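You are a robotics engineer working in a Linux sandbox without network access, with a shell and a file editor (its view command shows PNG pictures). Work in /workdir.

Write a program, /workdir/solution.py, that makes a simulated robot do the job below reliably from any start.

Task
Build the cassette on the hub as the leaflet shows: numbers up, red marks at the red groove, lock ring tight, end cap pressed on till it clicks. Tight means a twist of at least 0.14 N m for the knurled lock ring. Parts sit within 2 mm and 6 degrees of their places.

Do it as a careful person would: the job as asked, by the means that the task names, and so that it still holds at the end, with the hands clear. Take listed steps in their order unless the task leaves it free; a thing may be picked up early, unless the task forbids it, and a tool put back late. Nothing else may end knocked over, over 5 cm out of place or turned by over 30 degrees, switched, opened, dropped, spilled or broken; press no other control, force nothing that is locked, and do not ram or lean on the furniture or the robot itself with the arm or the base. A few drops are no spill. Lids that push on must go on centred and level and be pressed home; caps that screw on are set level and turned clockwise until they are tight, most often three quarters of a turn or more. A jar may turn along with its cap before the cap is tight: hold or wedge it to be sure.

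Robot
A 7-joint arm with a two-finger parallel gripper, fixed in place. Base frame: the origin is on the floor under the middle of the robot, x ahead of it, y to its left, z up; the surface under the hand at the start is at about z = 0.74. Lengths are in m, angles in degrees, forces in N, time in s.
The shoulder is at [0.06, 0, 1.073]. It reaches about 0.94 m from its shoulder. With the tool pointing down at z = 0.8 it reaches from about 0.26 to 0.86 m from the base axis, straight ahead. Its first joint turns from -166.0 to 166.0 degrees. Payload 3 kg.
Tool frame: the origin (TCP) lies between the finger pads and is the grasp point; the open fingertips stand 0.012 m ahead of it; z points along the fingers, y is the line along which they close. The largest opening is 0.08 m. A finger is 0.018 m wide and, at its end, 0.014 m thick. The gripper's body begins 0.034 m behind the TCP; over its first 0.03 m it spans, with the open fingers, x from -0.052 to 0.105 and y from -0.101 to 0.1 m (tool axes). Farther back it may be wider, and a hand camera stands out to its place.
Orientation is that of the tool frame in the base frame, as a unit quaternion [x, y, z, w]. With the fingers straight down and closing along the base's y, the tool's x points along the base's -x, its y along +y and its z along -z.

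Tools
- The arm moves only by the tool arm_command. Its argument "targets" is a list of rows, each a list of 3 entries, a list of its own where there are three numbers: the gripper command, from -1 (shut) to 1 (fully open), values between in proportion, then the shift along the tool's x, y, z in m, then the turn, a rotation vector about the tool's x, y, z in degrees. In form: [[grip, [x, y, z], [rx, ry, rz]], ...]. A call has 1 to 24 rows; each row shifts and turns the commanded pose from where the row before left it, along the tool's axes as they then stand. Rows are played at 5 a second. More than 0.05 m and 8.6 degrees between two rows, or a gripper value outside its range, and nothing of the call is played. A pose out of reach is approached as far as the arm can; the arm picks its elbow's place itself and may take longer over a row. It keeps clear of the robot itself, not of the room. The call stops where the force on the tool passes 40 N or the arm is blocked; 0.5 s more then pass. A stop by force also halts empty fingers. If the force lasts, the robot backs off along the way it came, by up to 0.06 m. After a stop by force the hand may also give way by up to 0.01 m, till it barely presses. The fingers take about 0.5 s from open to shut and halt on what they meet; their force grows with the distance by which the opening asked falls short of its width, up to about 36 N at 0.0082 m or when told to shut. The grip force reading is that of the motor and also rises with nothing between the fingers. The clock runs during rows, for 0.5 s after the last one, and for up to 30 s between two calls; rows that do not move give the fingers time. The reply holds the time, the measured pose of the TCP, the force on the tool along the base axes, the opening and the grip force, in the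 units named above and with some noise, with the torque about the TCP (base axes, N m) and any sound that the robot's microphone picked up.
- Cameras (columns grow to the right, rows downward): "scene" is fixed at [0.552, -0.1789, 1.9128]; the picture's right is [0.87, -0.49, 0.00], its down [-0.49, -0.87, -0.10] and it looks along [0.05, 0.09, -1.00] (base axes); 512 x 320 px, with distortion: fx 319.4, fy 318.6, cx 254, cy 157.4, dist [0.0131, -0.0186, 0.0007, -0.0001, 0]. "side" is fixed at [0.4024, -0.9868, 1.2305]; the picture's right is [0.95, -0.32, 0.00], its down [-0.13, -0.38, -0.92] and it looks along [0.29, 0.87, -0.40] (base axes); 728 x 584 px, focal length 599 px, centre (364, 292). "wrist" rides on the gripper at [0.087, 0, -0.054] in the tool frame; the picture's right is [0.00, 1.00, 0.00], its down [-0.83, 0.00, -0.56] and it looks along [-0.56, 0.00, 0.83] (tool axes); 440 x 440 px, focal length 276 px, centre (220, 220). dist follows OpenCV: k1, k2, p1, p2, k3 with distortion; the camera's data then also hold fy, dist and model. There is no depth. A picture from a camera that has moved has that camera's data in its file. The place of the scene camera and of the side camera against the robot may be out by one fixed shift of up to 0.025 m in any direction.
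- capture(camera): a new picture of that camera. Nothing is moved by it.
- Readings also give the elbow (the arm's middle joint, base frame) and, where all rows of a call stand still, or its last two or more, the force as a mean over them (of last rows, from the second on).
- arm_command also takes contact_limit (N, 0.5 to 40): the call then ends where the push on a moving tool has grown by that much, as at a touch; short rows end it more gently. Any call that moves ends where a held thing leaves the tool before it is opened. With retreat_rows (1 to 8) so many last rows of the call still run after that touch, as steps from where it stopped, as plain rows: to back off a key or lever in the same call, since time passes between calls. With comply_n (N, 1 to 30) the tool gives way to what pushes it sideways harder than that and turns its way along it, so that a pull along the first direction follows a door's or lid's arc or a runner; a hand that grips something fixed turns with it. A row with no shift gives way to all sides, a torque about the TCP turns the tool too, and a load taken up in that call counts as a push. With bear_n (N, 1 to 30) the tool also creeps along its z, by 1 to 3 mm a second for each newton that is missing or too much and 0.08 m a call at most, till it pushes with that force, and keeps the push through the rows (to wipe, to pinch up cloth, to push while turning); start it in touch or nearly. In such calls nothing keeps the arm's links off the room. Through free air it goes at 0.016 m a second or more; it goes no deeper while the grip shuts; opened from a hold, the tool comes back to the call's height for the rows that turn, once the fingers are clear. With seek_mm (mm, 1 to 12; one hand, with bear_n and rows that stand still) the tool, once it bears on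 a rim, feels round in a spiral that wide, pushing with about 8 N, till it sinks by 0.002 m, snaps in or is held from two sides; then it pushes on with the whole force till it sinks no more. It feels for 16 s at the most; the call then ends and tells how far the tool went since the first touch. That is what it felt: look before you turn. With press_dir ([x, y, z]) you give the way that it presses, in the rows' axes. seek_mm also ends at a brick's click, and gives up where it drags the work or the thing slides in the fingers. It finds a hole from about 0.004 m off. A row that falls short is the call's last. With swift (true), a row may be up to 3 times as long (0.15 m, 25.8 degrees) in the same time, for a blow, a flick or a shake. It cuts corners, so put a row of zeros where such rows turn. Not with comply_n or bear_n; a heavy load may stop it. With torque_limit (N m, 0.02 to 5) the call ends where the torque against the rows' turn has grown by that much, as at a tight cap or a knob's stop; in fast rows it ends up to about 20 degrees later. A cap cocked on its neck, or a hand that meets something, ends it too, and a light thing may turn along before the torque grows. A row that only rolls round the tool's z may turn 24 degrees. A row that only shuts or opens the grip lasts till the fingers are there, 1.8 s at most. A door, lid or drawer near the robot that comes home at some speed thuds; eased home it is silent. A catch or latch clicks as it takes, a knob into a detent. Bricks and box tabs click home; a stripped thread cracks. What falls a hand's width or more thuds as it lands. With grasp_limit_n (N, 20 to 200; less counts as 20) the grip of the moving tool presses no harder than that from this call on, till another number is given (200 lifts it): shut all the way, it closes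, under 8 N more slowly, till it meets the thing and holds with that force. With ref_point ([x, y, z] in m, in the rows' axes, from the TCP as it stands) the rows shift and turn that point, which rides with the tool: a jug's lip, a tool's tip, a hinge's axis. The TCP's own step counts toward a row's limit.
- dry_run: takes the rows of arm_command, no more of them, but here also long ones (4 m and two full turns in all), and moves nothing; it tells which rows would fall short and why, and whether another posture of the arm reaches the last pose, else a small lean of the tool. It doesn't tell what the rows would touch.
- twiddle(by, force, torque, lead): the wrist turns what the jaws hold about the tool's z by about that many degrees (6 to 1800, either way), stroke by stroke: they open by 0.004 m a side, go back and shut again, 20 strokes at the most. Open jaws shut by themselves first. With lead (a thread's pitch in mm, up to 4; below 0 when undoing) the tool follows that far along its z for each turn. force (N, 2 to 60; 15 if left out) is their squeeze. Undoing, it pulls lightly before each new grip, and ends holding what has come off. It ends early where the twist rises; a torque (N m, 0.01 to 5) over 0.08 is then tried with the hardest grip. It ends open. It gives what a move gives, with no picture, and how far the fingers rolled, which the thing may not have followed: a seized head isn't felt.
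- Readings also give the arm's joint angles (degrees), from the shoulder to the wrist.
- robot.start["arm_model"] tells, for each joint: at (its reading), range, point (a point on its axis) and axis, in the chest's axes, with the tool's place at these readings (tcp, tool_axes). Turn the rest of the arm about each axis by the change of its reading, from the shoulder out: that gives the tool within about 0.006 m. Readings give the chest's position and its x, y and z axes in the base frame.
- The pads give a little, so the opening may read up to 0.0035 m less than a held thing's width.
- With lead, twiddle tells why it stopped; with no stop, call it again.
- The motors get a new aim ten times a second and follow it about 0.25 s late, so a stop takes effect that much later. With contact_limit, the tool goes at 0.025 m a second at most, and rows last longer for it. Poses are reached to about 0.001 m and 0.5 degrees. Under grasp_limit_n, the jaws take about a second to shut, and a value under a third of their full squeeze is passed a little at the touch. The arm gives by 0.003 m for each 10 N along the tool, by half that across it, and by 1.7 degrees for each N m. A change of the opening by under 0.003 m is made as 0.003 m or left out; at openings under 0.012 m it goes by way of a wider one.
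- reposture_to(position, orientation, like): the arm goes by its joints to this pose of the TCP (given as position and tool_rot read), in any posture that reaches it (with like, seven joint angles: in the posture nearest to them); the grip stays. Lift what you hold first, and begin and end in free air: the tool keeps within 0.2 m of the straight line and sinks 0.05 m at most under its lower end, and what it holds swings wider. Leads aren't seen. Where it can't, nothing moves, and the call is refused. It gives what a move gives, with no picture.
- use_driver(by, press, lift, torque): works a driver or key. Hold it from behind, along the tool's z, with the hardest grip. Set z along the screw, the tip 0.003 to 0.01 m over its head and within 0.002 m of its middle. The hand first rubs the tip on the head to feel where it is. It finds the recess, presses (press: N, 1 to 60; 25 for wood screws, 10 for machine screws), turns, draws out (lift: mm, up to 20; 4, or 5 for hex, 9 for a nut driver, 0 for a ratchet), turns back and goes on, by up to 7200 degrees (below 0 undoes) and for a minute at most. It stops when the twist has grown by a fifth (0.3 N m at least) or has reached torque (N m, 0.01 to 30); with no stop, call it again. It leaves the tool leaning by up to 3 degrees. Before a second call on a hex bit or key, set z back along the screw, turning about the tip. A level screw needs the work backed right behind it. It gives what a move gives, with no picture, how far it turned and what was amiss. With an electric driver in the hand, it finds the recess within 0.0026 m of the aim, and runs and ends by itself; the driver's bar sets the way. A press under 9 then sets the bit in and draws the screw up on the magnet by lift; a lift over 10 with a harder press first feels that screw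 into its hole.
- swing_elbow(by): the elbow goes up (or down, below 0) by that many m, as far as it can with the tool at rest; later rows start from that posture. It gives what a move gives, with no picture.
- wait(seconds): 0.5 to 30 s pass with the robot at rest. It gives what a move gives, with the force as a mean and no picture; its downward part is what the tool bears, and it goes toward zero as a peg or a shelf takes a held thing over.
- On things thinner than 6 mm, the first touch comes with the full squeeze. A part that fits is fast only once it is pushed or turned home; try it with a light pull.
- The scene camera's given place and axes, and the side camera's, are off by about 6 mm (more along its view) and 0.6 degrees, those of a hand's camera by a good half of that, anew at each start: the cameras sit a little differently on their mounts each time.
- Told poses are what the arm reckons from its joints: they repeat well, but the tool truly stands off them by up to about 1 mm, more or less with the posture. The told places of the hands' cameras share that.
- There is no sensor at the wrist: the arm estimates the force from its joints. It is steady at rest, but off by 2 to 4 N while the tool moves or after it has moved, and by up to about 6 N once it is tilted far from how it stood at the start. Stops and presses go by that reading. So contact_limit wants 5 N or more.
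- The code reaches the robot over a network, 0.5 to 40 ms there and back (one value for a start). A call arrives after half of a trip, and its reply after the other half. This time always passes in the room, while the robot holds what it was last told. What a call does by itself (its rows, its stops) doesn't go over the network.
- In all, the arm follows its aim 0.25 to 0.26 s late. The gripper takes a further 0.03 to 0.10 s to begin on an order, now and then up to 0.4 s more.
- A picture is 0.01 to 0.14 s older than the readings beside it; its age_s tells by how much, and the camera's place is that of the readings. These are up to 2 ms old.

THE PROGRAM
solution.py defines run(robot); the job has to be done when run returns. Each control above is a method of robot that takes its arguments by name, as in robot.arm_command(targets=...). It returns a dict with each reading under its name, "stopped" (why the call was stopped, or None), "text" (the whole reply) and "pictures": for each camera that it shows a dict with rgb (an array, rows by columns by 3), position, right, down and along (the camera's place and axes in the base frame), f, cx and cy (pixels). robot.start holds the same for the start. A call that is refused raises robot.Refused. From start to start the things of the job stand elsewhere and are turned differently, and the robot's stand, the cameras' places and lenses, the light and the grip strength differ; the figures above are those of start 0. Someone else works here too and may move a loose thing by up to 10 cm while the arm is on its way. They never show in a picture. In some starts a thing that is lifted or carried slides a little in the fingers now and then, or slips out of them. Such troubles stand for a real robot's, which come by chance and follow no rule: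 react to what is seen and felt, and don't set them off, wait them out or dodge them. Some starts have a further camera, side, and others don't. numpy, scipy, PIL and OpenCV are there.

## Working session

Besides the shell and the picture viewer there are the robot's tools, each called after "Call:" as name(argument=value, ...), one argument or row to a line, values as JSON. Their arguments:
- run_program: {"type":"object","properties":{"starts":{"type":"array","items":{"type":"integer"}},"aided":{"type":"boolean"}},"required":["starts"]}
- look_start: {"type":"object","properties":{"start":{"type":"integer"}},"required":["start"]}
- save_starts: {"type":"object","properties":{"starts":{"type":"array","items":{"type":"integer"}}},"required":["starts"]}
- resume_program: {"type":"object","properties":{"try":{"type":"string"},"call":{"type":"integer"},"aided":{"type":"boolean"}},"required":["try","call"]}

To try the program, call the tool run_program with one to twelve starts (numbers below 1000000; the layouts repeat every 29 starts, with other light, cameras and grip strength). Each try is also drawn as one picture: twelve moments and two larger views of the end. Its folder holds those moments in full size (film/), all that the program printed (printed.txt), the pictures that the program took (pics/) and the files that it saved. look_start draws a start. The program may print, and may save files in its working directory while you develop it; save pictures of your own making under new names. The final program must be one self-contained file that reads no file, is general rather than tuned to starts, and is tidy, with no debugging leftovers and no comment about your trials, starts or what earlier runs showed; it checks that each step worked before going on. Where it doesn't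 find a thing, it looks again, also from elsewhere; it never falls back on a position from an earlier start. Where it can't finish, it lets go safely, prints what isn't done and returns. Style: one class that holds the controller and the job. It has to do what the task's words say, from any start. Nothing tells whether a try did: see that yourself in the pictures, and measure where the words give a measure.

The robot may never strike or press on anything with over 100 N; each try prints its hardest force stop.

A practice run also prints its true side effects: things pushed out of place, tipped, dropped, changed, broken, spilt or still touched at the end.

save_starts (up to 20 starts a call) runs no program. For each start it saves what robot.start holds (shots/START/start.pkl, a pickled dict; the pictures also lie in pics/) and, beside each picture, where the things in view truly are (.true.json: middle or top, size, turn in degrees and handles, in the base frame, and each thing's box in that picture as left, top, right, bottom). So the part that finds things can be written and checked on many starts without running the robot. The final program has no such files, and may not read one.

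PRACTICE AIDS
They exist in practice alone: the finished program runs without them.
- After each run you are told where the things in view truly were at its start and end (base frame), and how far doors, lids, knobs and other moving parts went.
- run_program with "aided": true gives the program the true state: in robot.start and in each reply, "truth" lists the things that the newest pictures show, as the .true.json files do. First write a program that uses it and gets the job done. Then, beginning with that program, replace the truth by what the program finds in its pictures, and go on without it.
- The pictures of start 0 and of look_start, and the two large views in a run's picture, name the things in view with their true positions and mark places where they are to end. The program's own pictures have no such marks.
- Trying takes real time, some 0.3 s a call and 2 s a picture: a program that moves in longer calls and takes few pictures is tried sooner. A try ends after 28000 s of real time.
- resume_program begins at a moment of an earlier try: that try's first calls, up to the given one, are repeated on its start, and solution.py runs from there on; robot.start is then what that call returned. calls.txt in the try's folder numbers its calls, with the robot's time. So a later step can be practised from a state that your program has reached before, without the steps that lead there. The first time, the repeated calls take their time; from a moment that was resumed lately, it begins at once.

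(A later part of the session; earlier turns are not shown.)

Call:
run_program(
  starts=[148,149,150,151,152,153,154,155,156,157,158,159],
)

```text
start 148: the program ran to its end; ended at 1142 s after 663 calls; force stops 0; side effects: none; picture: runs/048_start148/film.png
truly, at the start (base frame, m): spoke guard middle [0.749, 0.134, 0.765], turned -89.0 degrees; gold shim middle [0.651, 0.051, 0.765], turned -89.0 degrees; thirty-two tooth sprocket middle [0.714, -0.437, 0.765], turned -130.0 degrees; black spacer middle [0.519, -0.092, 0.765], turned -89.0 degrees; twenty-nine tooth sprocket middle [0.763, -0.03, 0.765], turned -39.0 degrees; black spacer middle [0.517, -0.017, 0.765], turned -89.0 degrees; twenty-six tooth sprocket middle [0.716, -0.593, 0.765], turned -75.0 degrees; black spacer middle [0.496, -0.353, 0.765], turned -95.0 degrees; twenty-three tooth sprocket middle [0.618, -0.049, 0.765], turned -114.0 degrees; black spacer middle [0.489, -0.428, 0.765], turned -95.0 degrees; twenty tooth sprocket middle [0.584, -0.606, 0.765], turned -35.0 degrees; black spacer middle [0.483, -0.503, 0.765], turned -95.0 degrees; eighteen tooth sprocket middle [0.603, 0.161, 0.765], turned -59.0 degrees; black spacer middle [0.476, -0.577, 0.765], turned -95.0 degrees; sixteen tooth sprocket middle [0.583, -0.379, 0.765], turned -150.0 degrees; black spacer middle [0.514, 0.128, 0.765], turned -89.0 degrees
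truly, at the end (base frame, m): spoke guard middle [0.6, -0.201, 0.85], turned -120.0 degrees; gold shim middle [0.6, -0.201, 0.853], turned -104.0 degrees; thirty-two tooth sprocket middle [0.6, -0.2, 0.855], turned -90.0 degrees; black spacer middle [0.599, -0.201, 0.878], turned -138.0 degrees; twenty-nine tooth sprocket middle [0.6, -0.2, 0.859], turned -89.0 degrees; black spacer middle [0.599, -0.2, 0.87], turned -178.0 degrees; twenty-six tooth sprocket middle [0.6, -0.2, 0.863], turned -90.0 degrees; black spacer middle [0.6, -0.2, 0.857], turned -46.0 degrees; twenty-three tooth sprocket middle [0.6, -0.2, 0.868], turned -90.0 degrees; black spacer middle [0.6, -0.2, 0.861], turned -55.0 degrees; twenty tooth sprocket middle [0.6, -0.2, 0.872], turned -90.0 degrees; black spacer middle [0.6, -0.201, 0.874], turned -56.0 degrees; eighteen tooth sprocket middle [0.6, -0.2, 0.876], turned -90.0 degrees; black spacer middle [0.601, -0.201, 0.882], turned -57.0 degrees; sixteen tooth sprocket middle [0.599, -0.2, 0.88], turned -90.0 degrees; black spacer middle [0.599, -0.2, 0.865], turned -138.0 degrees
The cassette is built: lock ring tight, end cap clicked on.

start 149: the program ran to its end; ended at 1224 s after 690 calls; force stops 0; side effects: none; picture: runs/048_start149/film.png
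truly, at the start (base frame, m): spoke guard middle [0.649, 0.217, 0.765], turned -72.0 degrees; gold shim middle [0.578, 0.11, 0.765], turned -72.0 degrees; thirty-two tooth sprocket middle [0.735, -0.37, 0.765], turned -115.0 degrees; black spacer middle [0.492, -0.064, 0.765], turned -72.0 degrees; twenty-nine tooth sprocket middle [0.708, 0.063, 0.765], turned -22.0 degrees; black spacer middle [0.469, 0.007, 0.765], turned -72.0 degrees; twenty-six tooth sprocket middle [0.776, -0.52, 0.765], turned -60.0 degrees; black spacer middle [0.502, -0.345, 0.765], turned -80.0 degrees; twenty-three tooth sprocket middle [0.575, 0.005, 0.765], turned -97.0 degrees; black spacer middle [0.515, -0.419, 0.765], turned -80.0 degrees; twenty tooth sprocket middle [0.653, -0.567, 0.765], turned -20.0 degrees; black spacer middle [0.528, -0.493, 0.765], turned -80.0 degrees; eighteen tooth sprocket middle [0.501, 0.202, 0.765], turned -42.0 degrees; black spacer middle [0.541, -0.567, 0.765], turned -80.0 degrees; sixteen tooth sprocket middle [0.593, -0.348, 0.765], turned -135.0 degrees; black spacer middle [0.425, 0.145, 0.765], turned -72.0 degrees
truly, at the end (base frame, m): spoke guard middle [0.6, -0.15, 0.85], turned -119.0 degrees; gold shim middle [0.6, -0.151, 0.853], turned -98.0 degrees; thirty-two tooth sprocket middle [0.6, -0.15, 0.855], turned -90.0 degrees; black spacer middle [0.599, -0.151, 0.878], turned -140.0 degrees; twenty-nine tooth sprocket middle [0.6, -0.15, 0.859], turned -90.0 degrees; black spacer middle [0.6, -0.151, 0.87], turned -91.0 degrees; twenty-six tooth sprocket middle [0.6, -0.15, 0.863], turned -90.0 degrees; black spacer middle [0.6, -0.151, 0.861], turned -80.0 degrees; twenty-three tooth sprocket middle [0.6, -0.15, 0.868],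 turned -90.0 degrees; black spacer middle [0.6, -0.151, 0.857], turned -57.0 degrees; twenty tooth sprocket middle [0.6, -0.15, 0.872], turned -90.0 degrees; black spacer middle [0.601, -0.151, 0.865], turned -38.0 degrees; eighteen tooth sprocket middle [0.6, -0.15, 0.876], turned -90.0 degrees; black spacer middle [0.6, -0.151, 0.874], turned -60.0 degrees; sixteen tooth sprocket middle [0.599, -0.15, 0.88], turned -90.0 degrees; black spacer middle [0.6, -0.151, 0.882], turned -122.0 degrees
The cassette is built: lock ring tight, end cap clicked on.

start 150: the program ran to its end; ended at 1038 s after 594 calls; force stops 0; side effects: none; picture: runs/048_start150/film.png
truly, at the start (base frame, m): spoke guard middle [0.764, 0.124, 0.765], turned -96.0 degrees; gold shim middle [0.656, 0.054, 0.765], turned -96.0 degrees; thirty-two tooth sprocket middle [0.678, -0.39, 0.765], turned -108.0 degrees; black spacer middle [0.507, -0.072, 0.765], turned -96.0 degrees; twenty-nine tooth sprocket middle [0.757, -0.041, 0.765], turned -46.0 degrees; black spacer middle [0.515, 0.003, 0.765], turned -96.0 degrees; twenty-six tooth sprocket middle [0.737, -0.534, 0.765], turned -53.0 degrees; black spacer middle [0.444, -0.394, 0.765], turned -73.0 degrees; twenty-three tooth sprocket middle [0.611, -0.042, 0.765], turned -121.0 degrees; black spacer middle [0.466, -0.465, 0.765], turned -73.0 degrees; twenty tooth sprocket middle [0.62, -0.596, 0.765], turned -13.0 degrees; black spacer middle [0.487, -0.537, 0.765], turned -73.0 degrees; eighteen tooth sprocket middle [0.623, 0.168, 0.765], turned -66.0 degrees; black spacer middle [0.509, -0.609, 0.765], turned -73.0 degrees; sixteen tooth sprocket middle [0.535, -0.385, 0.765], turned -128.0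 degrees; black spacer middle [0.53, 0.147, 0.765], turned -96.0 degrees
truly, at the end (base frame, m): spoke guard middle [0.6, -0.2, 0.85], turned -119.0 degrees; gold shim middle [0.6, -0.201, 0.853], turned -116.0 degrees; thirty-two tooth sprocket middle [0.6, -0.2, 0.855], turned -90.0 degrees; black spacer middle [0.599, -0.201, 0.878], turned -144.0 degrees; twenty-nine tooth sprocket middle [0.6, -0.2, 0.859], turned -90.0 degrees; black spacer middle [0.6, -0.2, 0.857], turned 177.0 degrees; twenty-six tooth sprocket middle [0.6, -0.2, 0.863], turned -90.0 degrees; black spacer middle [0.6, -0.2, 0.865], turned -13.0 degrees; twenty-three tooth sprocket middle [0.6, -0.2, 0.868], turned -90.0 degrees; black spacer middle [0.6, -0.201, 0.87], turned -22.0 degrees; twenty tooth sprocket middle [0.6, -0.2, 0.872], turned -90.0 degrees; black spacer middle [0.6, -0.201, 0.874], turned -51.0 degrees; eighteen tooth sprocket middle [0.6, -0.2, 0.876], turned -90.0 degrees; black spacer middle [0.6, -0.201, 0.882], turned -48.0 degrees; sixteen tooth sprocket middle [0.599, -0.2, 0.88], turned -90.0 degrees; black spacer middle [0.599, -0.2, 0.861], turned 175.0 degrees
The cassette is built: lock ring tight, end cap clicked on.

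start 151: the program ran to its end; ended at 1028 s after 606 calls; force stops 0; side effects: none; picture: runs/048_start151/film.png
truly, at the start (base frame, m): spoke guard middle [0.712, 0.176, 0.765], turned -91.0 degrees; gold shim middle [0.611, 0.097, 0.765], turned -91.0 degrees; thirty-two tooth sprocket middle [0.719, -0.425, 0.765], turned -136.0 degrees; black spacer middle [0.473, -0.04, 0.765], turned -91.0 degrees; twenty-nine tooth sprocket middle [0.719, 0.011, 0.765], turned -41.0 degrees; black spacer middle [0.474, 0.035, 0.765], turned -91.0 degrees; twenty-six tooth sprocket middle [0.705, -0.581, 0.765], turned -81.0 degrees; black spacer middle [0.51, -0.32, 0.765], turned -101.0 degrees; twenty-three tooth sprocket middle [0.574, -0.001, 0.765], turned -116.0 degrees; black spacer middle [0.496, -0.394, 0.765], turned -101.0 degrees; twenty tooth sprocket middle [0.573, -0.581, 0.765], turned -41.0 degrees; black spacer middle [0.482, -0.468, 0.765], turned -101.0 degrees; eighteen tooth sprocket middle [0.568, 0.209, 0.765], turned -61.0 degrees; black spacer middle [0.468, -0.541, 0.765], turned -101.0 degrees; sixteen tooth sprocket middle [0.594, -0.355, 0.765], turned -156.0 degrees; black spacer middle [0.477, 0.18, 0.765], turned -91.0 degrees
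truly, at the end (base frame, m): spoke guard middle [0.6, -0.2, 0.85], turned -120.0 degrees; gold shim middle [0.6, -0.201, 0.853], turned -109.0 degrees; thirty-two tooth sprocket middle [0.6, -0.2, 0.855], turned -90.0 degrees; black spacer middle [0.599, -0.201, 0.882], turned -110.0 degrees; twenty-nine tooth sprocket middle [0.6, -0.2, 0.859], turned -89.0 degrees; black spacer middle [0.599, -0.201, 0.874], turned -100.0 degrees; twenty-six tooth sprocket middle [0.6, -0.2, 0.863], turned -90.0 degrees; black spacer middle [0.6, -0.2, 0.857], turned -59.0 degrees; twenty-three tooth sprocket middle [0.6, -0.2, 0.868], turned -90.0 degrees; black spacer middle [0.6, -0.201, 0.861], turned -58.0 degrees; twenty tooth sprocket middle [0.6, -0.2, 0.872], turned -90.0 degrees; black spacer middle [0.6, -0.201, 0.87], turned -60.0 degrees; eighteen tooth sprocket middle [0.6, -0.2, 0.876], turned -90.0 degrees; black spacer middle [0.6, -0.201, 0.878], turned -70.0 degrees; sixteen tooth sprocket middle [0.599, -0.2, 0.88], turned -90.0 degrees; black spacer middle [0.599, -0.2, 0.865], turned 179.0 degrees
The cassette is built: lock ring tight, end cap clicked on.

start 152: the program ran to its end; ended at 1335 s after 734 calls; force stops 0; side effects: none; picture: runs/048_start152/film.png
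truly, at the start (base frame, m): spoke guard middle [0.748, 0.375, 0.765], turned -91.0 degrees; gold shim middle [0.647, 0.296, 0.765], turned -91.0 degrees; thirty-two tooth sprocket middle [0.754, -0.247, 0.765], turned -127.0 degrees; black spacer middle [0.511, 0.158, 0.765], turned -91.0 degrees; twenty-nine tooth sprocket middle [0.756, 0.21, 0.765], turned -41.0 degrees; black spacer middle [0.511, 0.233, 0.765], turned -91.0 degrees; twenty-six tooth sprocket middle [0.763, -0.402, 0.765], turned -72.0 degrees; black spacer middle [0.532, -0.174, 0.765], turned -92.0 degrees; twenty-three tooth sprocket middle [0.611, 0.197, 0.765], turned -116.0 degrees; black spacer middle [0.529, -0.249, 0.765], turned -92.0 degrees; twenty tooth sprocket middle [0.632, -0.422, 0.765], turned -32.0 degrees; black spacer middle [0.526, -0.324, 0.765], turned -92.0 degrees; eighteen tooth sprocket middle [0.604, 0.407, 0.765], turned -61.0 degrees; black spacer middle [0.523, -0.399, 0.765], turned -92.0 degrees; sixteen tooth sprocket middle [0.62, -0.196, 0.765], turned -147.0 degrees; black spacer middle [0.513, 0.378, 0.765], turned -91.0 degrees
truly, at the end (base frame, m): spoke guard middle [0.65, 0.0, 0.85], turned -120.0 degrees; gold shim middle [0.65, -0.001, 0.853], turned -110.0 degrees; thirty-two tooth sprocket middle [0.65, 0.0, 0.855], turned -90.0 degrees; black spacer middle [0.65, -0.001, 0.865], turned -80.0 degrees; twenty-nine tooth sprocket middle [0.65, 0.0, 0.859], turned -90.0 degrees; black spacer middle [0.649, 0.0, 0.874], turned -151.0 degrees; twenty-six tooth sprocket middle [0.65, 0.0, 0.863], turned -90.0 degrees; black spacer middle [0.65, -0.001, 0.857], turned -112.0 degrees; twenty-three tooth sprocket middle [0.65, 0.0, 0.868],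 turned -90.0 degrees; black spacer middle [0.65, -0.001, 0.882], turned -82.0 degrees; twenty tooth sprocket middle [0.65, 0.0, 0.872], turned -90.0 degrees; black spacer middle [0.65, -0.001, 0.861], turned -52.0 degrees; eighteen tooth sprocket middle [0.65, 0.0, 0.876], turned -90.0 degrees; black spacer middle [0.651, 0.0, 0.878], turned -30.0 degrees; sixteen tooth sprocket middle [0.649, 0.0, 0.88], turned -90.0 degrees; black spacer middle [0.65, 0.0, 0.87], turned -140.0 degrees
The cassette is built: lock ring tight, end cap clicked on.

start 153: the program ran to its end; ended at 1000 s after 580 calls; force stops 0; side effects: none; picture: runs/048_start153/film.png
truly, at the start (base frame, m): spoke guard middle [0.749, 0.308, 0.765], turned -85.0 degrees; gold shim middle [0.655, 0.22, 0.765], turned -85.0 degrees; thirty-two tooth sprocket middle [0.751, -0.278, 0.765], turned -122.0 degrees; black spacer middle [0.532, 0.069, 0.765], turned -85.0 degrees; twenty-nine tooth sprocket middle [0.772, 0.144, 0.765], turned -35.0 degrees; black spacer middle [0.526, 0.144, 0.765], turned -85.0 degrees; twenty-six tooth sprocket middle [0.773, -0.433, 0.765], turned -67.0 degrees; black spacer middle [0.523, -0.225, 0.765], turned -87.0 degrees; twenty-three tooth sprocket middle [0.628, 0.118, 0.765], turned -110.0 degrees; black spacer middle [0.527, -0.299, 0.765], turned -87.0 degrees; twenty tooth sprocket middle [0.644, -0.464, 0.765], turned -27.0 degrees; black spacer middle [0.53, -0.374, 0.765], turned -87.0 degrees; eighteen tooth sprocket middle [0.602, 0.326, 0.765], turned -55.0 degrees; black spacer middle [0.534, -0.449, 0.765], turned -87.0 degrees; sixteen tooth sprocket middle [0.613, -0.239, 0.765], turned -142.0 degrees; black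 spacer middle [0.514, 0.289, 0.765], turned -85.0 degrees
truly, at the end (base frame, m): spoke guard middle [0.6, -0.05, 0.85], turned -120.0 degrees; gold shim middle [0.6, -0.05, 0.853], turned -105.0 degrees; thirty-two tooth sprocket middle [0.6, -0.05, 0.855], turned -90.0 degrees; black spacer middle [0.6, -0.051, 0.882], turned -136.0 degrees; twenty-nine tooth sprocket middle [0.6, -0.05, 0.859], turned -90.0 degrees; black spacer middle [0.6, -0.05, 0.87], turned -145.0 degrees; twenty-six tooth sprocket middle [0.6, -0.05, 0.863], turned -90.0 degrees; black spacer middle [0.601, -0.05, 0.857], turned -37.0 degrees; twenty-three tooth sprocket middle [0.6, -0.05, 0.868], turned -90.0 degrees; black spacer middle [0.601, -0.051, 0.861], turned -38.0 degrees; twenty tooth sprocket middle [0.6, -0.05, 0.872], turned -90.0 degrees; black spacer middle [0.6, -0.05, 0.865], turned -17.0 degrees; eighteen tooth sprocket middle [0.6, -0.05, 0.876], turned -90.0 degrees; black spacer middle [0.6, -0.051, 0.874], turned -57.0 degrees; sixteen tooth sprocket middle [0.599, -0.05, 0.88], turned -90.0 degrees; black spacer middle [0.599, -0.051, 0.878], turned -135.0 degrees
The cassette is built: lock ring tight, end cap clicked on.

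start 154: the program ran to its end; ended at 1082 s after 637 calls; force stops 0; side effects: none; picture: runs/048_start154/film.png
truly, at the start (base frame, m): spoke guard middle [0.747, 0.372, 0.765], turned -84.0 degrees; gold shim middle [0.656, 0.281, 0.765], turned -84.0 degrees; thirty-two tooth sprocket middle [0.703, -0.165, 0.765], turned -121.0 degrees; black spacer middle [0.536, 0.128, 0.765], turned -84.0 degrees; twenty-nine tooth sprocket middle [0.774, 0.209, 0.765], turned -34.0 degrees; black spacer middle [0.529, 0.203, 0.765], turned -84.0 degrees; twenty-six tooth sprocket middle [0.728, -0.319, 0.765], turned -66.0 degrees; black spacer middle [0.474, -0.116, 0.765], turned -86.0 degrees; twenty-three tooth sprocket middle [0.632, 0.179, 0.765], turned -109.0 degrees; black spacer middle [0.479, -0.191, 0.765], turned -86.0 degrees; twenty tooth sprocket middle [0.6, -0.352, 0.765], turned -26.0 degrees; black spacer middle [0.484, -0.265, 0.765], turned -86.0 degrees; eighteen tooth sprocket middle [0.6, 0.387, 0.765], turned -54.0 degrees; black spacer middle [0.489, -0.34, 0.765], turned -86.0 degrees; sixteen tooth sprocket middle [0.565, -0.128, 0.765], turned -141.0 degrees; black spacer middle [0.514, 0.347, 0.765], turned -84.0 degrees
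truly, at the end (base frame, m): spoke guard middle [0.601, 0.0, 0.85], turned -120.0 degrees; gold shim middle [0.599, -0.001, 0.853], turned -98.0 degrees; thirty-two tooth sprocket middle [0.6, 0.0, 0.855], turned -90.0 degrees; black spacer middle [0.6, -0.001, 0.865], turned -104.0 degrees; twenty-nine tooth sprocket middle [0.6, 0.0, 0.859], turned -90.0 degrees; black spacer middle [0.599, 0.0, 0.87], turned -144.0 degrees; twenty-six tooth sprocket middle [0.6, 0.0, 0.863], turned -90.0 degrees; black spacer middle [0.6, 0.0, 0.882], turned -38.0 degrees; twenty-three tooth sprocket middle [0.6, 0.0, 0.868], turned -90.0 degrees; black spacer middle [0.601, 0.0, 0.857], turned -7.0 degrees; twenty tooth sprocket middle [0.6, 0.0, 0.872], turned -90.0 degrees; black spacer middle [0.601, 0.0, 0.861], turned -6.0 degrees; eighteen tooth sprocket middle [0.6, 0.0, 0.876], turned -90.0 degrees; black spacer middle [0.601, 0.0, 0.878], turned -46.0 degrees; sixteen tooth sprocket middle [0.599, 0.0, 0.88], turned -90.0 degrees; black spacer middle [0.599, -0.001, 0.874], turned -132.0 degrees
The cassette is built: lock ring tight, end cap clicked on.

start 155: the program ran to its end; ended at 1030 s after 604 calls; force stops 0; side effects: none; picture: runs/048_start155/film.png
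truly, at the start (base frame, m): spoke guard middle [0.671, 0.319, 0.765], turned -95.0 degrees; gold shim middle [0.564, 0.249, 0.765], turned -95.0 degrees; thirty-two tooth sprocket middle [0.612, -0.243, 0.765], turned -101.0 degrees; black spacer middle [0.416, 0.122, 0.765], turned -95.0 degrees; twenty-nine tooth sprocket middle [0.665, 0.154, 0.765], turned -45.0 degrees; black spacer middle [0.423, 0.197, 0.765], turned -95.0 degrees; twenty-six tooth sprocket middle [0.688, -0.379, 0.765], turned -46.0 degrees; black spacer middle [0.38, -0.274, 0.765], turned -66.0 degrees; twenty-three tooth sprocket middle [0.519, 0.153, 0.765], turned -120.0 degrees; black spacer middle [0.41, -0.343, 0.765], turned -66.0 degrees; twenty tooth sprocket middle [0.579, -0.454, 0.765], turned -6.0 degrees; black spacer middle [0.44, -0.411, 0.765], turned -66.0 degrees; eighteen tooth sprocket middle [0.529, 0.363, 0.765], turned -65.0 degrees; black spacer middle [0.47, -0.48, 0.765], turned -66.0 degrees; sixteen tooth sprocket middle [0.47, -0.255, 0.765], turned -121.0 degrees; black spacer middle [0.437, 0.341, 0.765], turned -95.0 degrees
truly, at the end (base frame, m): spoke guard middle [0.6, -0.05, 0.85], turned -120.0 degrees; gold shim middle [0.6, -0.05, 0.853], turned -121.0 degrees; thirty-two tooth sprocket middle [0.6, -0.05, 0.855], turned -90.0 degrees; black spacer middle [0.6, -0.05, 0.87], turned -105.0 degrees; twenty-nine tooth sprocket middle [0.6, -0.05, 0.859], turned -90.0 degrees; black spacer middle [0.599, -0.05, 0.861], turned 175.0 degrees; twenty-six tooth sprocket middle [0.6, -0.05, 0.863], turned -90.0 degrees; black spacer middle [0.601, -0.05, 0.865], turned -6.0 degrees; twenty-three tooth sprocket middle [0.6, -0.05, 0.868], turned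 -90.0 degrees; black spacer middle [0.601, -0.05, 0.878], turned -6.0 degrees; twenty tooth sprocket middle [0.6, -0.05, 0.872], turned -90.0 degrees; black spacer middle [0.601, -0.05, 0.882], turned -11.0 degrees; eighteen tooth sprocket middle [0.6, -0.05, 0.876], turned -90.0 degrees; black spacer middle [0.601, -0.05, 0.857], turned -26.0 degrees; sixteen tooth sprocket middle [0.599, -0.05, 0.88], turned -90.0 degrees; black spacer middle [0.6, -0.05, 0.874], turned -154.0 degrees
The cassette is built: lock ring tight, end cap clicked on.

start 156: the program ran to its end; ended at 1125 s after 623 calls; force stops 0; side effects: none; picture: runs/048_start156/film.png
truly, at the start (base frame, m): spoke guard middle [0.864, 0.317, 0.765], turned -95.0 degrees; gold shim middle [0.757, 0.246, 0.765], turned -95.0 degrees; thirty-two tooth sprocket middle [0.828, -0.207, 0.765], turned -116.0 degrees; black spacer middle [0.61, 0.119, 0.765], turned -95.0 degrees; twenty-nine tooth sprocket middle [0.859, 0.152, 0.765], turned -45.0 degrees; black spacer middle [0.617, 0.193, 0.765], turned -95.0 degrees; twenty-six tooth sprocket middle [0.866, -0.358, 0.765], turned -61.0 degrees; black spacer middle [0.596, -0.177, 0.765], turned -81.0 degrees; twenty-three tooth sprocket middle [0.713, 0.15, 0.765], turned -120.0 degrees; black spacer middle [0.607, -0.251, 0.765], turned -81.0 degrees; twenty tooth sprocket middle [0.741, -0.402, 0.765], turned -21.0 degrees; black spacer middle [0.618, -0.325, 0.765], turned -81.0 degrees; eighteen tooth sprocket middle [0.722, 0.36, 0.765], turned -65.0 degrees; black spacer middle [0.63, -0.399, 0.765], turned -81.0 degrees; sixteen tooth sprocket middle [0.687, -0.182, 0.765], turned -136.0 degrees; black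 spacer middle [0.63, 0.338, 0.765], turned -95.0 degrees
truly, at the end (base frame, m): spoke guard middle [0.7, 0.0, 0.85], turned 180.0 degrees; gold shim middle [0.7, -0.001, 0.853], turned -103.0 degrees; thirty-two tooth sprocket middle [0.7, 0.0, 0.855], turned -90.0 degrees; black spacer middle [0.7, -0.001, 0.878], turned -144.0 degrees; twenty-nine tooth sprocket middle [0.7, 0.0, 0.859], turned -90.0 degrees; black spacer middle [0.7, 0.0, 0.874], turned -125.0 degrees; twenty-six tooth sprocket middle [0.7, 0.0, 0.863], turned -90.0 degrees; black spacer middle [0.7, 0.0, 0.87], turned -29.0 degrees; twenty-three tooth sprocket middle [0.7, 0.0, 0.868], turned -90.0 degrees; black spacer middle [0.7, 0.0, 0.857], turned -64.0 degrees; twenty tooth sprocket middle [0.7, 0.0, 0.872], turned -90.0 degrees; black spacer middle [0.7, 0.0, 0.861], turned -29.0 degrees; eighteen tooth sprocket middle [0.7, 0.0, 0.876], turned -90.0 degrees; black spacer middle [0.7, -0.001, 0.865], turned -51.0 degrees; sixteen tooth sprocket middle [0.699, 0.0, 0.88], turned -90.0 degrees; black spacer middle [0.699, 0.0, 0.882], turned -140.0 degrees
The cassette is built: lock ring tight, end cap clicked on.

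start 157: the program ran to its end; ended at 1005 s after 577 calls; force stops 0; side effects: none; picture: runs/048_start157/film.png
truly, at the start (base frame, m): spoke guard middle [0.776, 0.262, 0.765], turned -92.0 degrees; gold shim middle [0.674, 0.186, 0.765], turned -92.0 degrees; thirty-two tooth sprocket middle [0.633, -0.323, 0.765], turned -119.0 degrees; black spacer middle [0.533, 0.051, 0.765], turned -92.0 degrees; twenty-nine tooth sprocket middle [0.78, 0.097, 0.765], turned -42.0 degrees; black spacer middle [0.536, 0.126, 0.765], turned -92.0 degrees; twenty-six tooth sprocket middle [0.664, -0.475, 0.765], turned -64.0 degrees; black spacer middle [0.403, -0.281, 0.765], turned -84.0 degrees; twenty-three tooth sprocket middle [0.635, 0.088, 0.765], turned -117.0 degrees; black spacer middle [0.411, -0.355, 0.765], turned -84.0 degrees; twenty tooth sprocket middle [0.537, -0.513, 0.765], turned -24.0 degrees; black spacer middle [0.418, -0.43, 0.765], turned -84.0 degrees; eighteen tooth sprocket middle [0.633, 0.298, 0.765], turned -62.0 degrees; black spacer middle [0.425, -0.505, 0.765], turned -84.0 degrees; sixteen tooth sprocket middle [0.494, -0.29, 0.765], turned -139.0 degrees; black spacer middle [0.542, 0.27, 0.765], turned -92.0 degrees
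truly, at the end (base frame, m): spoke guard middle [0.6, -0.1, 0.85], turned -120.0 degrees; gold shim middle [0.599, -0.101, 0.853], turned -120.0 degrees; thirty-two tooth sprocket middle [0.6, -0.1, 0.855], turned -90.0 degrees; black spacer middle [0.599, -0.101, 0.878], turned -122.0 degrees; twenty-nine tooth sprocket middle [0.6, -0.1, 0.859], turned -90.0 degrees; black spacer middle [0.6, -0.101, 0.87], turned -152.0 degrees; twenty-six tooth sprocket middle [0.6, -0.1, 0.863], turned -90.0 degrees; black spacer middle [0.601, -0.1, 0.865], turned -5.0 degrees; twenty-three tooth sprocket middle [0.6, -0.1, 0.868], turned -90.0 degrees; black spacer middle [0.6, -0.1, 0.857], turned -1.0 degrees; twenty tooth sprocket middle [0.6, -0.1, 0.872], turned -90.0 degrees; black spacer middle [0.6, -0.101, 0.882], turned -39.0 degrees; eighteen tooth sprocket middle [0.6, -0.1, 0.876], turned -90.0 degrees; black spacer middle [0.601, -0.101, 0.874], turned -46.0 degrees; sixteen tooth sprocket middle [0.599, -0.1, 0.88], turned -90.0 degrees; black spacer middle [0.6, -0.1, 0.861], turned -172.0 degrees
The cassette is built: lock ring tight, end cap clicked on.

start 158: the program ran to its end; ended at 1081 s after 607 calls; force stops 0; side effects: none; picture: runs/048_start158/film.png
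truly, at the start (base frame, m): spoke guard middle [0.621, 0.204, 0.765], turned -70.0 degrees; gold shim middle [0.556, 0.093, 0.765], turned -70.0 degrees; thirty-two tooth sprocket middle [0.781, -0.307, 0.765], turned -124.0 degrees; black spacer middle [0.478, -0.085, 0.765], turned -70.0 degrees; twenty-nine tooth sprocket middle [0.688, 0.053, 0.765], turned -20.0 degrees; black spacer middle [0.452, -0.015, 0.765], turned -70.0 degrees; twenty-six tooth sprocket middle [0.797, -0.462, 0.765], turned -69.0 degrees; black spacer middle [0.555, -0.245, 0.765], turned -89.0 degrees; twenty-three tooth sprocket middle [0.558, -0.012, 0.765], turned -95.0 degrees; black spacer middle [0.556, -0.32, 0.765], turned -89.0 degrees; twenty tooth sprocket middle [0.667, -0.488, 0.765], turned -29.0 degrees; black spacer middle [0.557, -0.395, 0.765], turned -89.0 degrees; eighteen tooth sprocket middle [0.475, 0.181, 0.765], turned -40.0 degrees; black spacer middle [0.557, -0.47, 0.765], turned -89.0 degrees; sixteen tooth sprocket middle [0.645, -0.262, 0.765], turned -144.0 degrees; black spacer middle [0.401, 0.121, 0.765], turned -70.0 degrees
truly, at the end (base frame, m): spoke guard middle [0.65, -0.15, 0.85], turned -120.0 degrees; gold shim middle [0.65, -0.151, 0.853], turned -109.0 degrees; thirty-two tooth sprocket middle [0.65, -0.15, 0.855], turned -90.0 degrees; black spacer middle [0.649, -0.151, 0.882], turned -141.0 degrees; twenty-nine tooth sprocket middle [0.65, -0.15, 0.859], turned -90.0 degrees; black spacer middle [0.65, -0.15, 0.878], turned -111.0 degrees; twenty-six tooth sprocket middle [0.65, -0.15, 0.863], turned -90.0 degrees; black spacer middle [0.651, -0.15, 0.861], turned -49.0 degrees; twenty-three tooth sprocket middle [0.65, -0.15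, 0.868], turned -90.0 degrees; black spacer middle [0.651, -0.15, 0.857], turned -49.0 degrees; twenty tooth sprocket middle [0.65, -0.15, 0.872], turned -90.0 degrees; black spacer middle [0.651, -0.151, 0.865], turned -49.0 degrees; eighteen tooth sprocket middle [0.65, -0.15, 0.876], turned -90.0 degrees; black spacer middle [0.65, -0.151, 0.874], turned -60.0 degrees; sixteen tooth sprocket middle [0.649, -0.15, 0.88], turned -90.0 degrees; black spacer middle [0.649, -0.15, 0.87], turned -139.0 degrees
The cassette is built: lock ring tight, end cap clicked on.

start 159: the program ran to its end; ended at 1573 s after 973 calls; force stops 5, the hardest at 44 N; side effects: none; picture: runs/048_start159/film.png
truly, at the start (base frame, m): spoke guard middle [0.757, 0.201, 0.765], turned -102.0 degrees; gold shim middle [0.642, 0.143, 0.765], turned -102.0 degrees; thirty-two tooth sprocket middle [0.721, -0.376, 0.765], turned -115.0 degrees; black spacer middle [0.481, 0.034, 0.765], turned -102.0 degrees; twenty-nine tooth sprocket middle [0.732, 0.037, 0.765], turned -52.0 degrees; black spacer middle [0.497, 0.108, 0.765], turned -102.0 degrees; twenty-six tooth sprocket middle [0.763, -0.526, 0.765], turned -60.0 degrees; black spacer middle [0.488, -0.352, 0.765], turned -80.0 degrees; twenty-three tooth sprocket middle [0.587, 0.053, 0.765], turned -127.0 degrees; black spacer middle [0.501, -0.426, 0.765], turned -80.0 degrees; twenty tooth sprocket middle [0.639, -0.573, 0.765], turned -20.0 degrees; black spacer middle [0.514, -0.5, 0.765], turned -80.0 degrees; eighteen tooth sprocket middle [0.622, 0.261, 0.765], turned -72.0 degrees; black spacer middle [0.528, -0.573, 0.765], turned -80.0 degrees; sixteen tooth sprocket middle [0.579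, -0.354, 0.765], turned -135.0 degrees; black spacer middle [0.527, 0.25, 0.765], turned -102.0 degrees
truly, at the end (base frame, m): spoke guard middle [0.65, -0.15, 0.85], turned -120.0 degrees; gold shim middle [0.65, -0.151, 0.853], turned -141.0 degrees; thirty-two tooth sprocket middle [0.65, -0.15, 0.855], turned -90.0 degrees; black spacer middle [0.481, 0.034, 0.765], turned -102.0 degrees; twenty-nine tooth sprocket middle [0.65, -0.15, 0.859], turned -90.0 degrees; black spacer middle [0.65, -0.151, 0.87], turned -150.0 degrees; twenty-six tooth sprocket middle [0.65, -0.15, 0.863], turned -90.0 degrees; black spacer middle [0.651, -0.15, 0.865], turned -27.0 degrees; twenty-three tooth sprocket middle [0.65, -0.15, 0.868], turned -90.0 degrees; black spacer middle [0.651, -0.15, 0.857], turned -30.0 degrees; twenty tooth sprocket middle [0.65, -0.15, 0.881], turned -90.0 degrees; black spacer middle [0.645, -0.151, 0.883], turned -25.0 degrees; eighteen tooth sprocket middle [0.65, -0.155, 0.891], turned -48.0 degrees; black spacer middle [0.652, -0.16, 0.892], turned -25.0 degrees; sixteen tooth sprocket middle [0.649, -0.151, 0.895], turned -89.0 degrees; black spacer middle [0.649, -0.15, 0.861], turned 169.0 degrees
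Stopped: the 16T sprocket did not go on. Not done: 16T sprocket, spacer, 14T sprocket, 12T sprocket, lock ring, end cap
```

```bash
cd /workdir && md5sum solution.py final_048.py && ls runs | tail -30 && ls runs/048_start159 && cat runs/048_start159/printed.txt && wc -l runs/048_start159/calls.txt && ls runs/048_start159/pics | wc -l
```

```text
c0e2e0f591d02bb366484faead59091e  solution.py
c0e2e0f591d02bb366484faead59091e  final_048.py
046_start106
046_start107
046_start108
046_start109
046_start110
046_start111
047_start136
047_start137
047_start138
047_start139
047_start140
047_start141
047_start142
047_start143
047_start144
047_start145
047_start146
047_start147
048_start148
048_start149
048_start150
048_start151
048_start152
048_start153
048_start154
048_start155
048_start156
048_start157
048_start158
048_start159
calls.txt
film
film.png
pics
printed.txt
solution.py
Stopped: the 16T sprocket did not go on. Not done: 16T sprocket, spacer, 14T sprocket, 12T sprocket, lock ring, end cap
973 runs/048_start159/calls.txt
566
```

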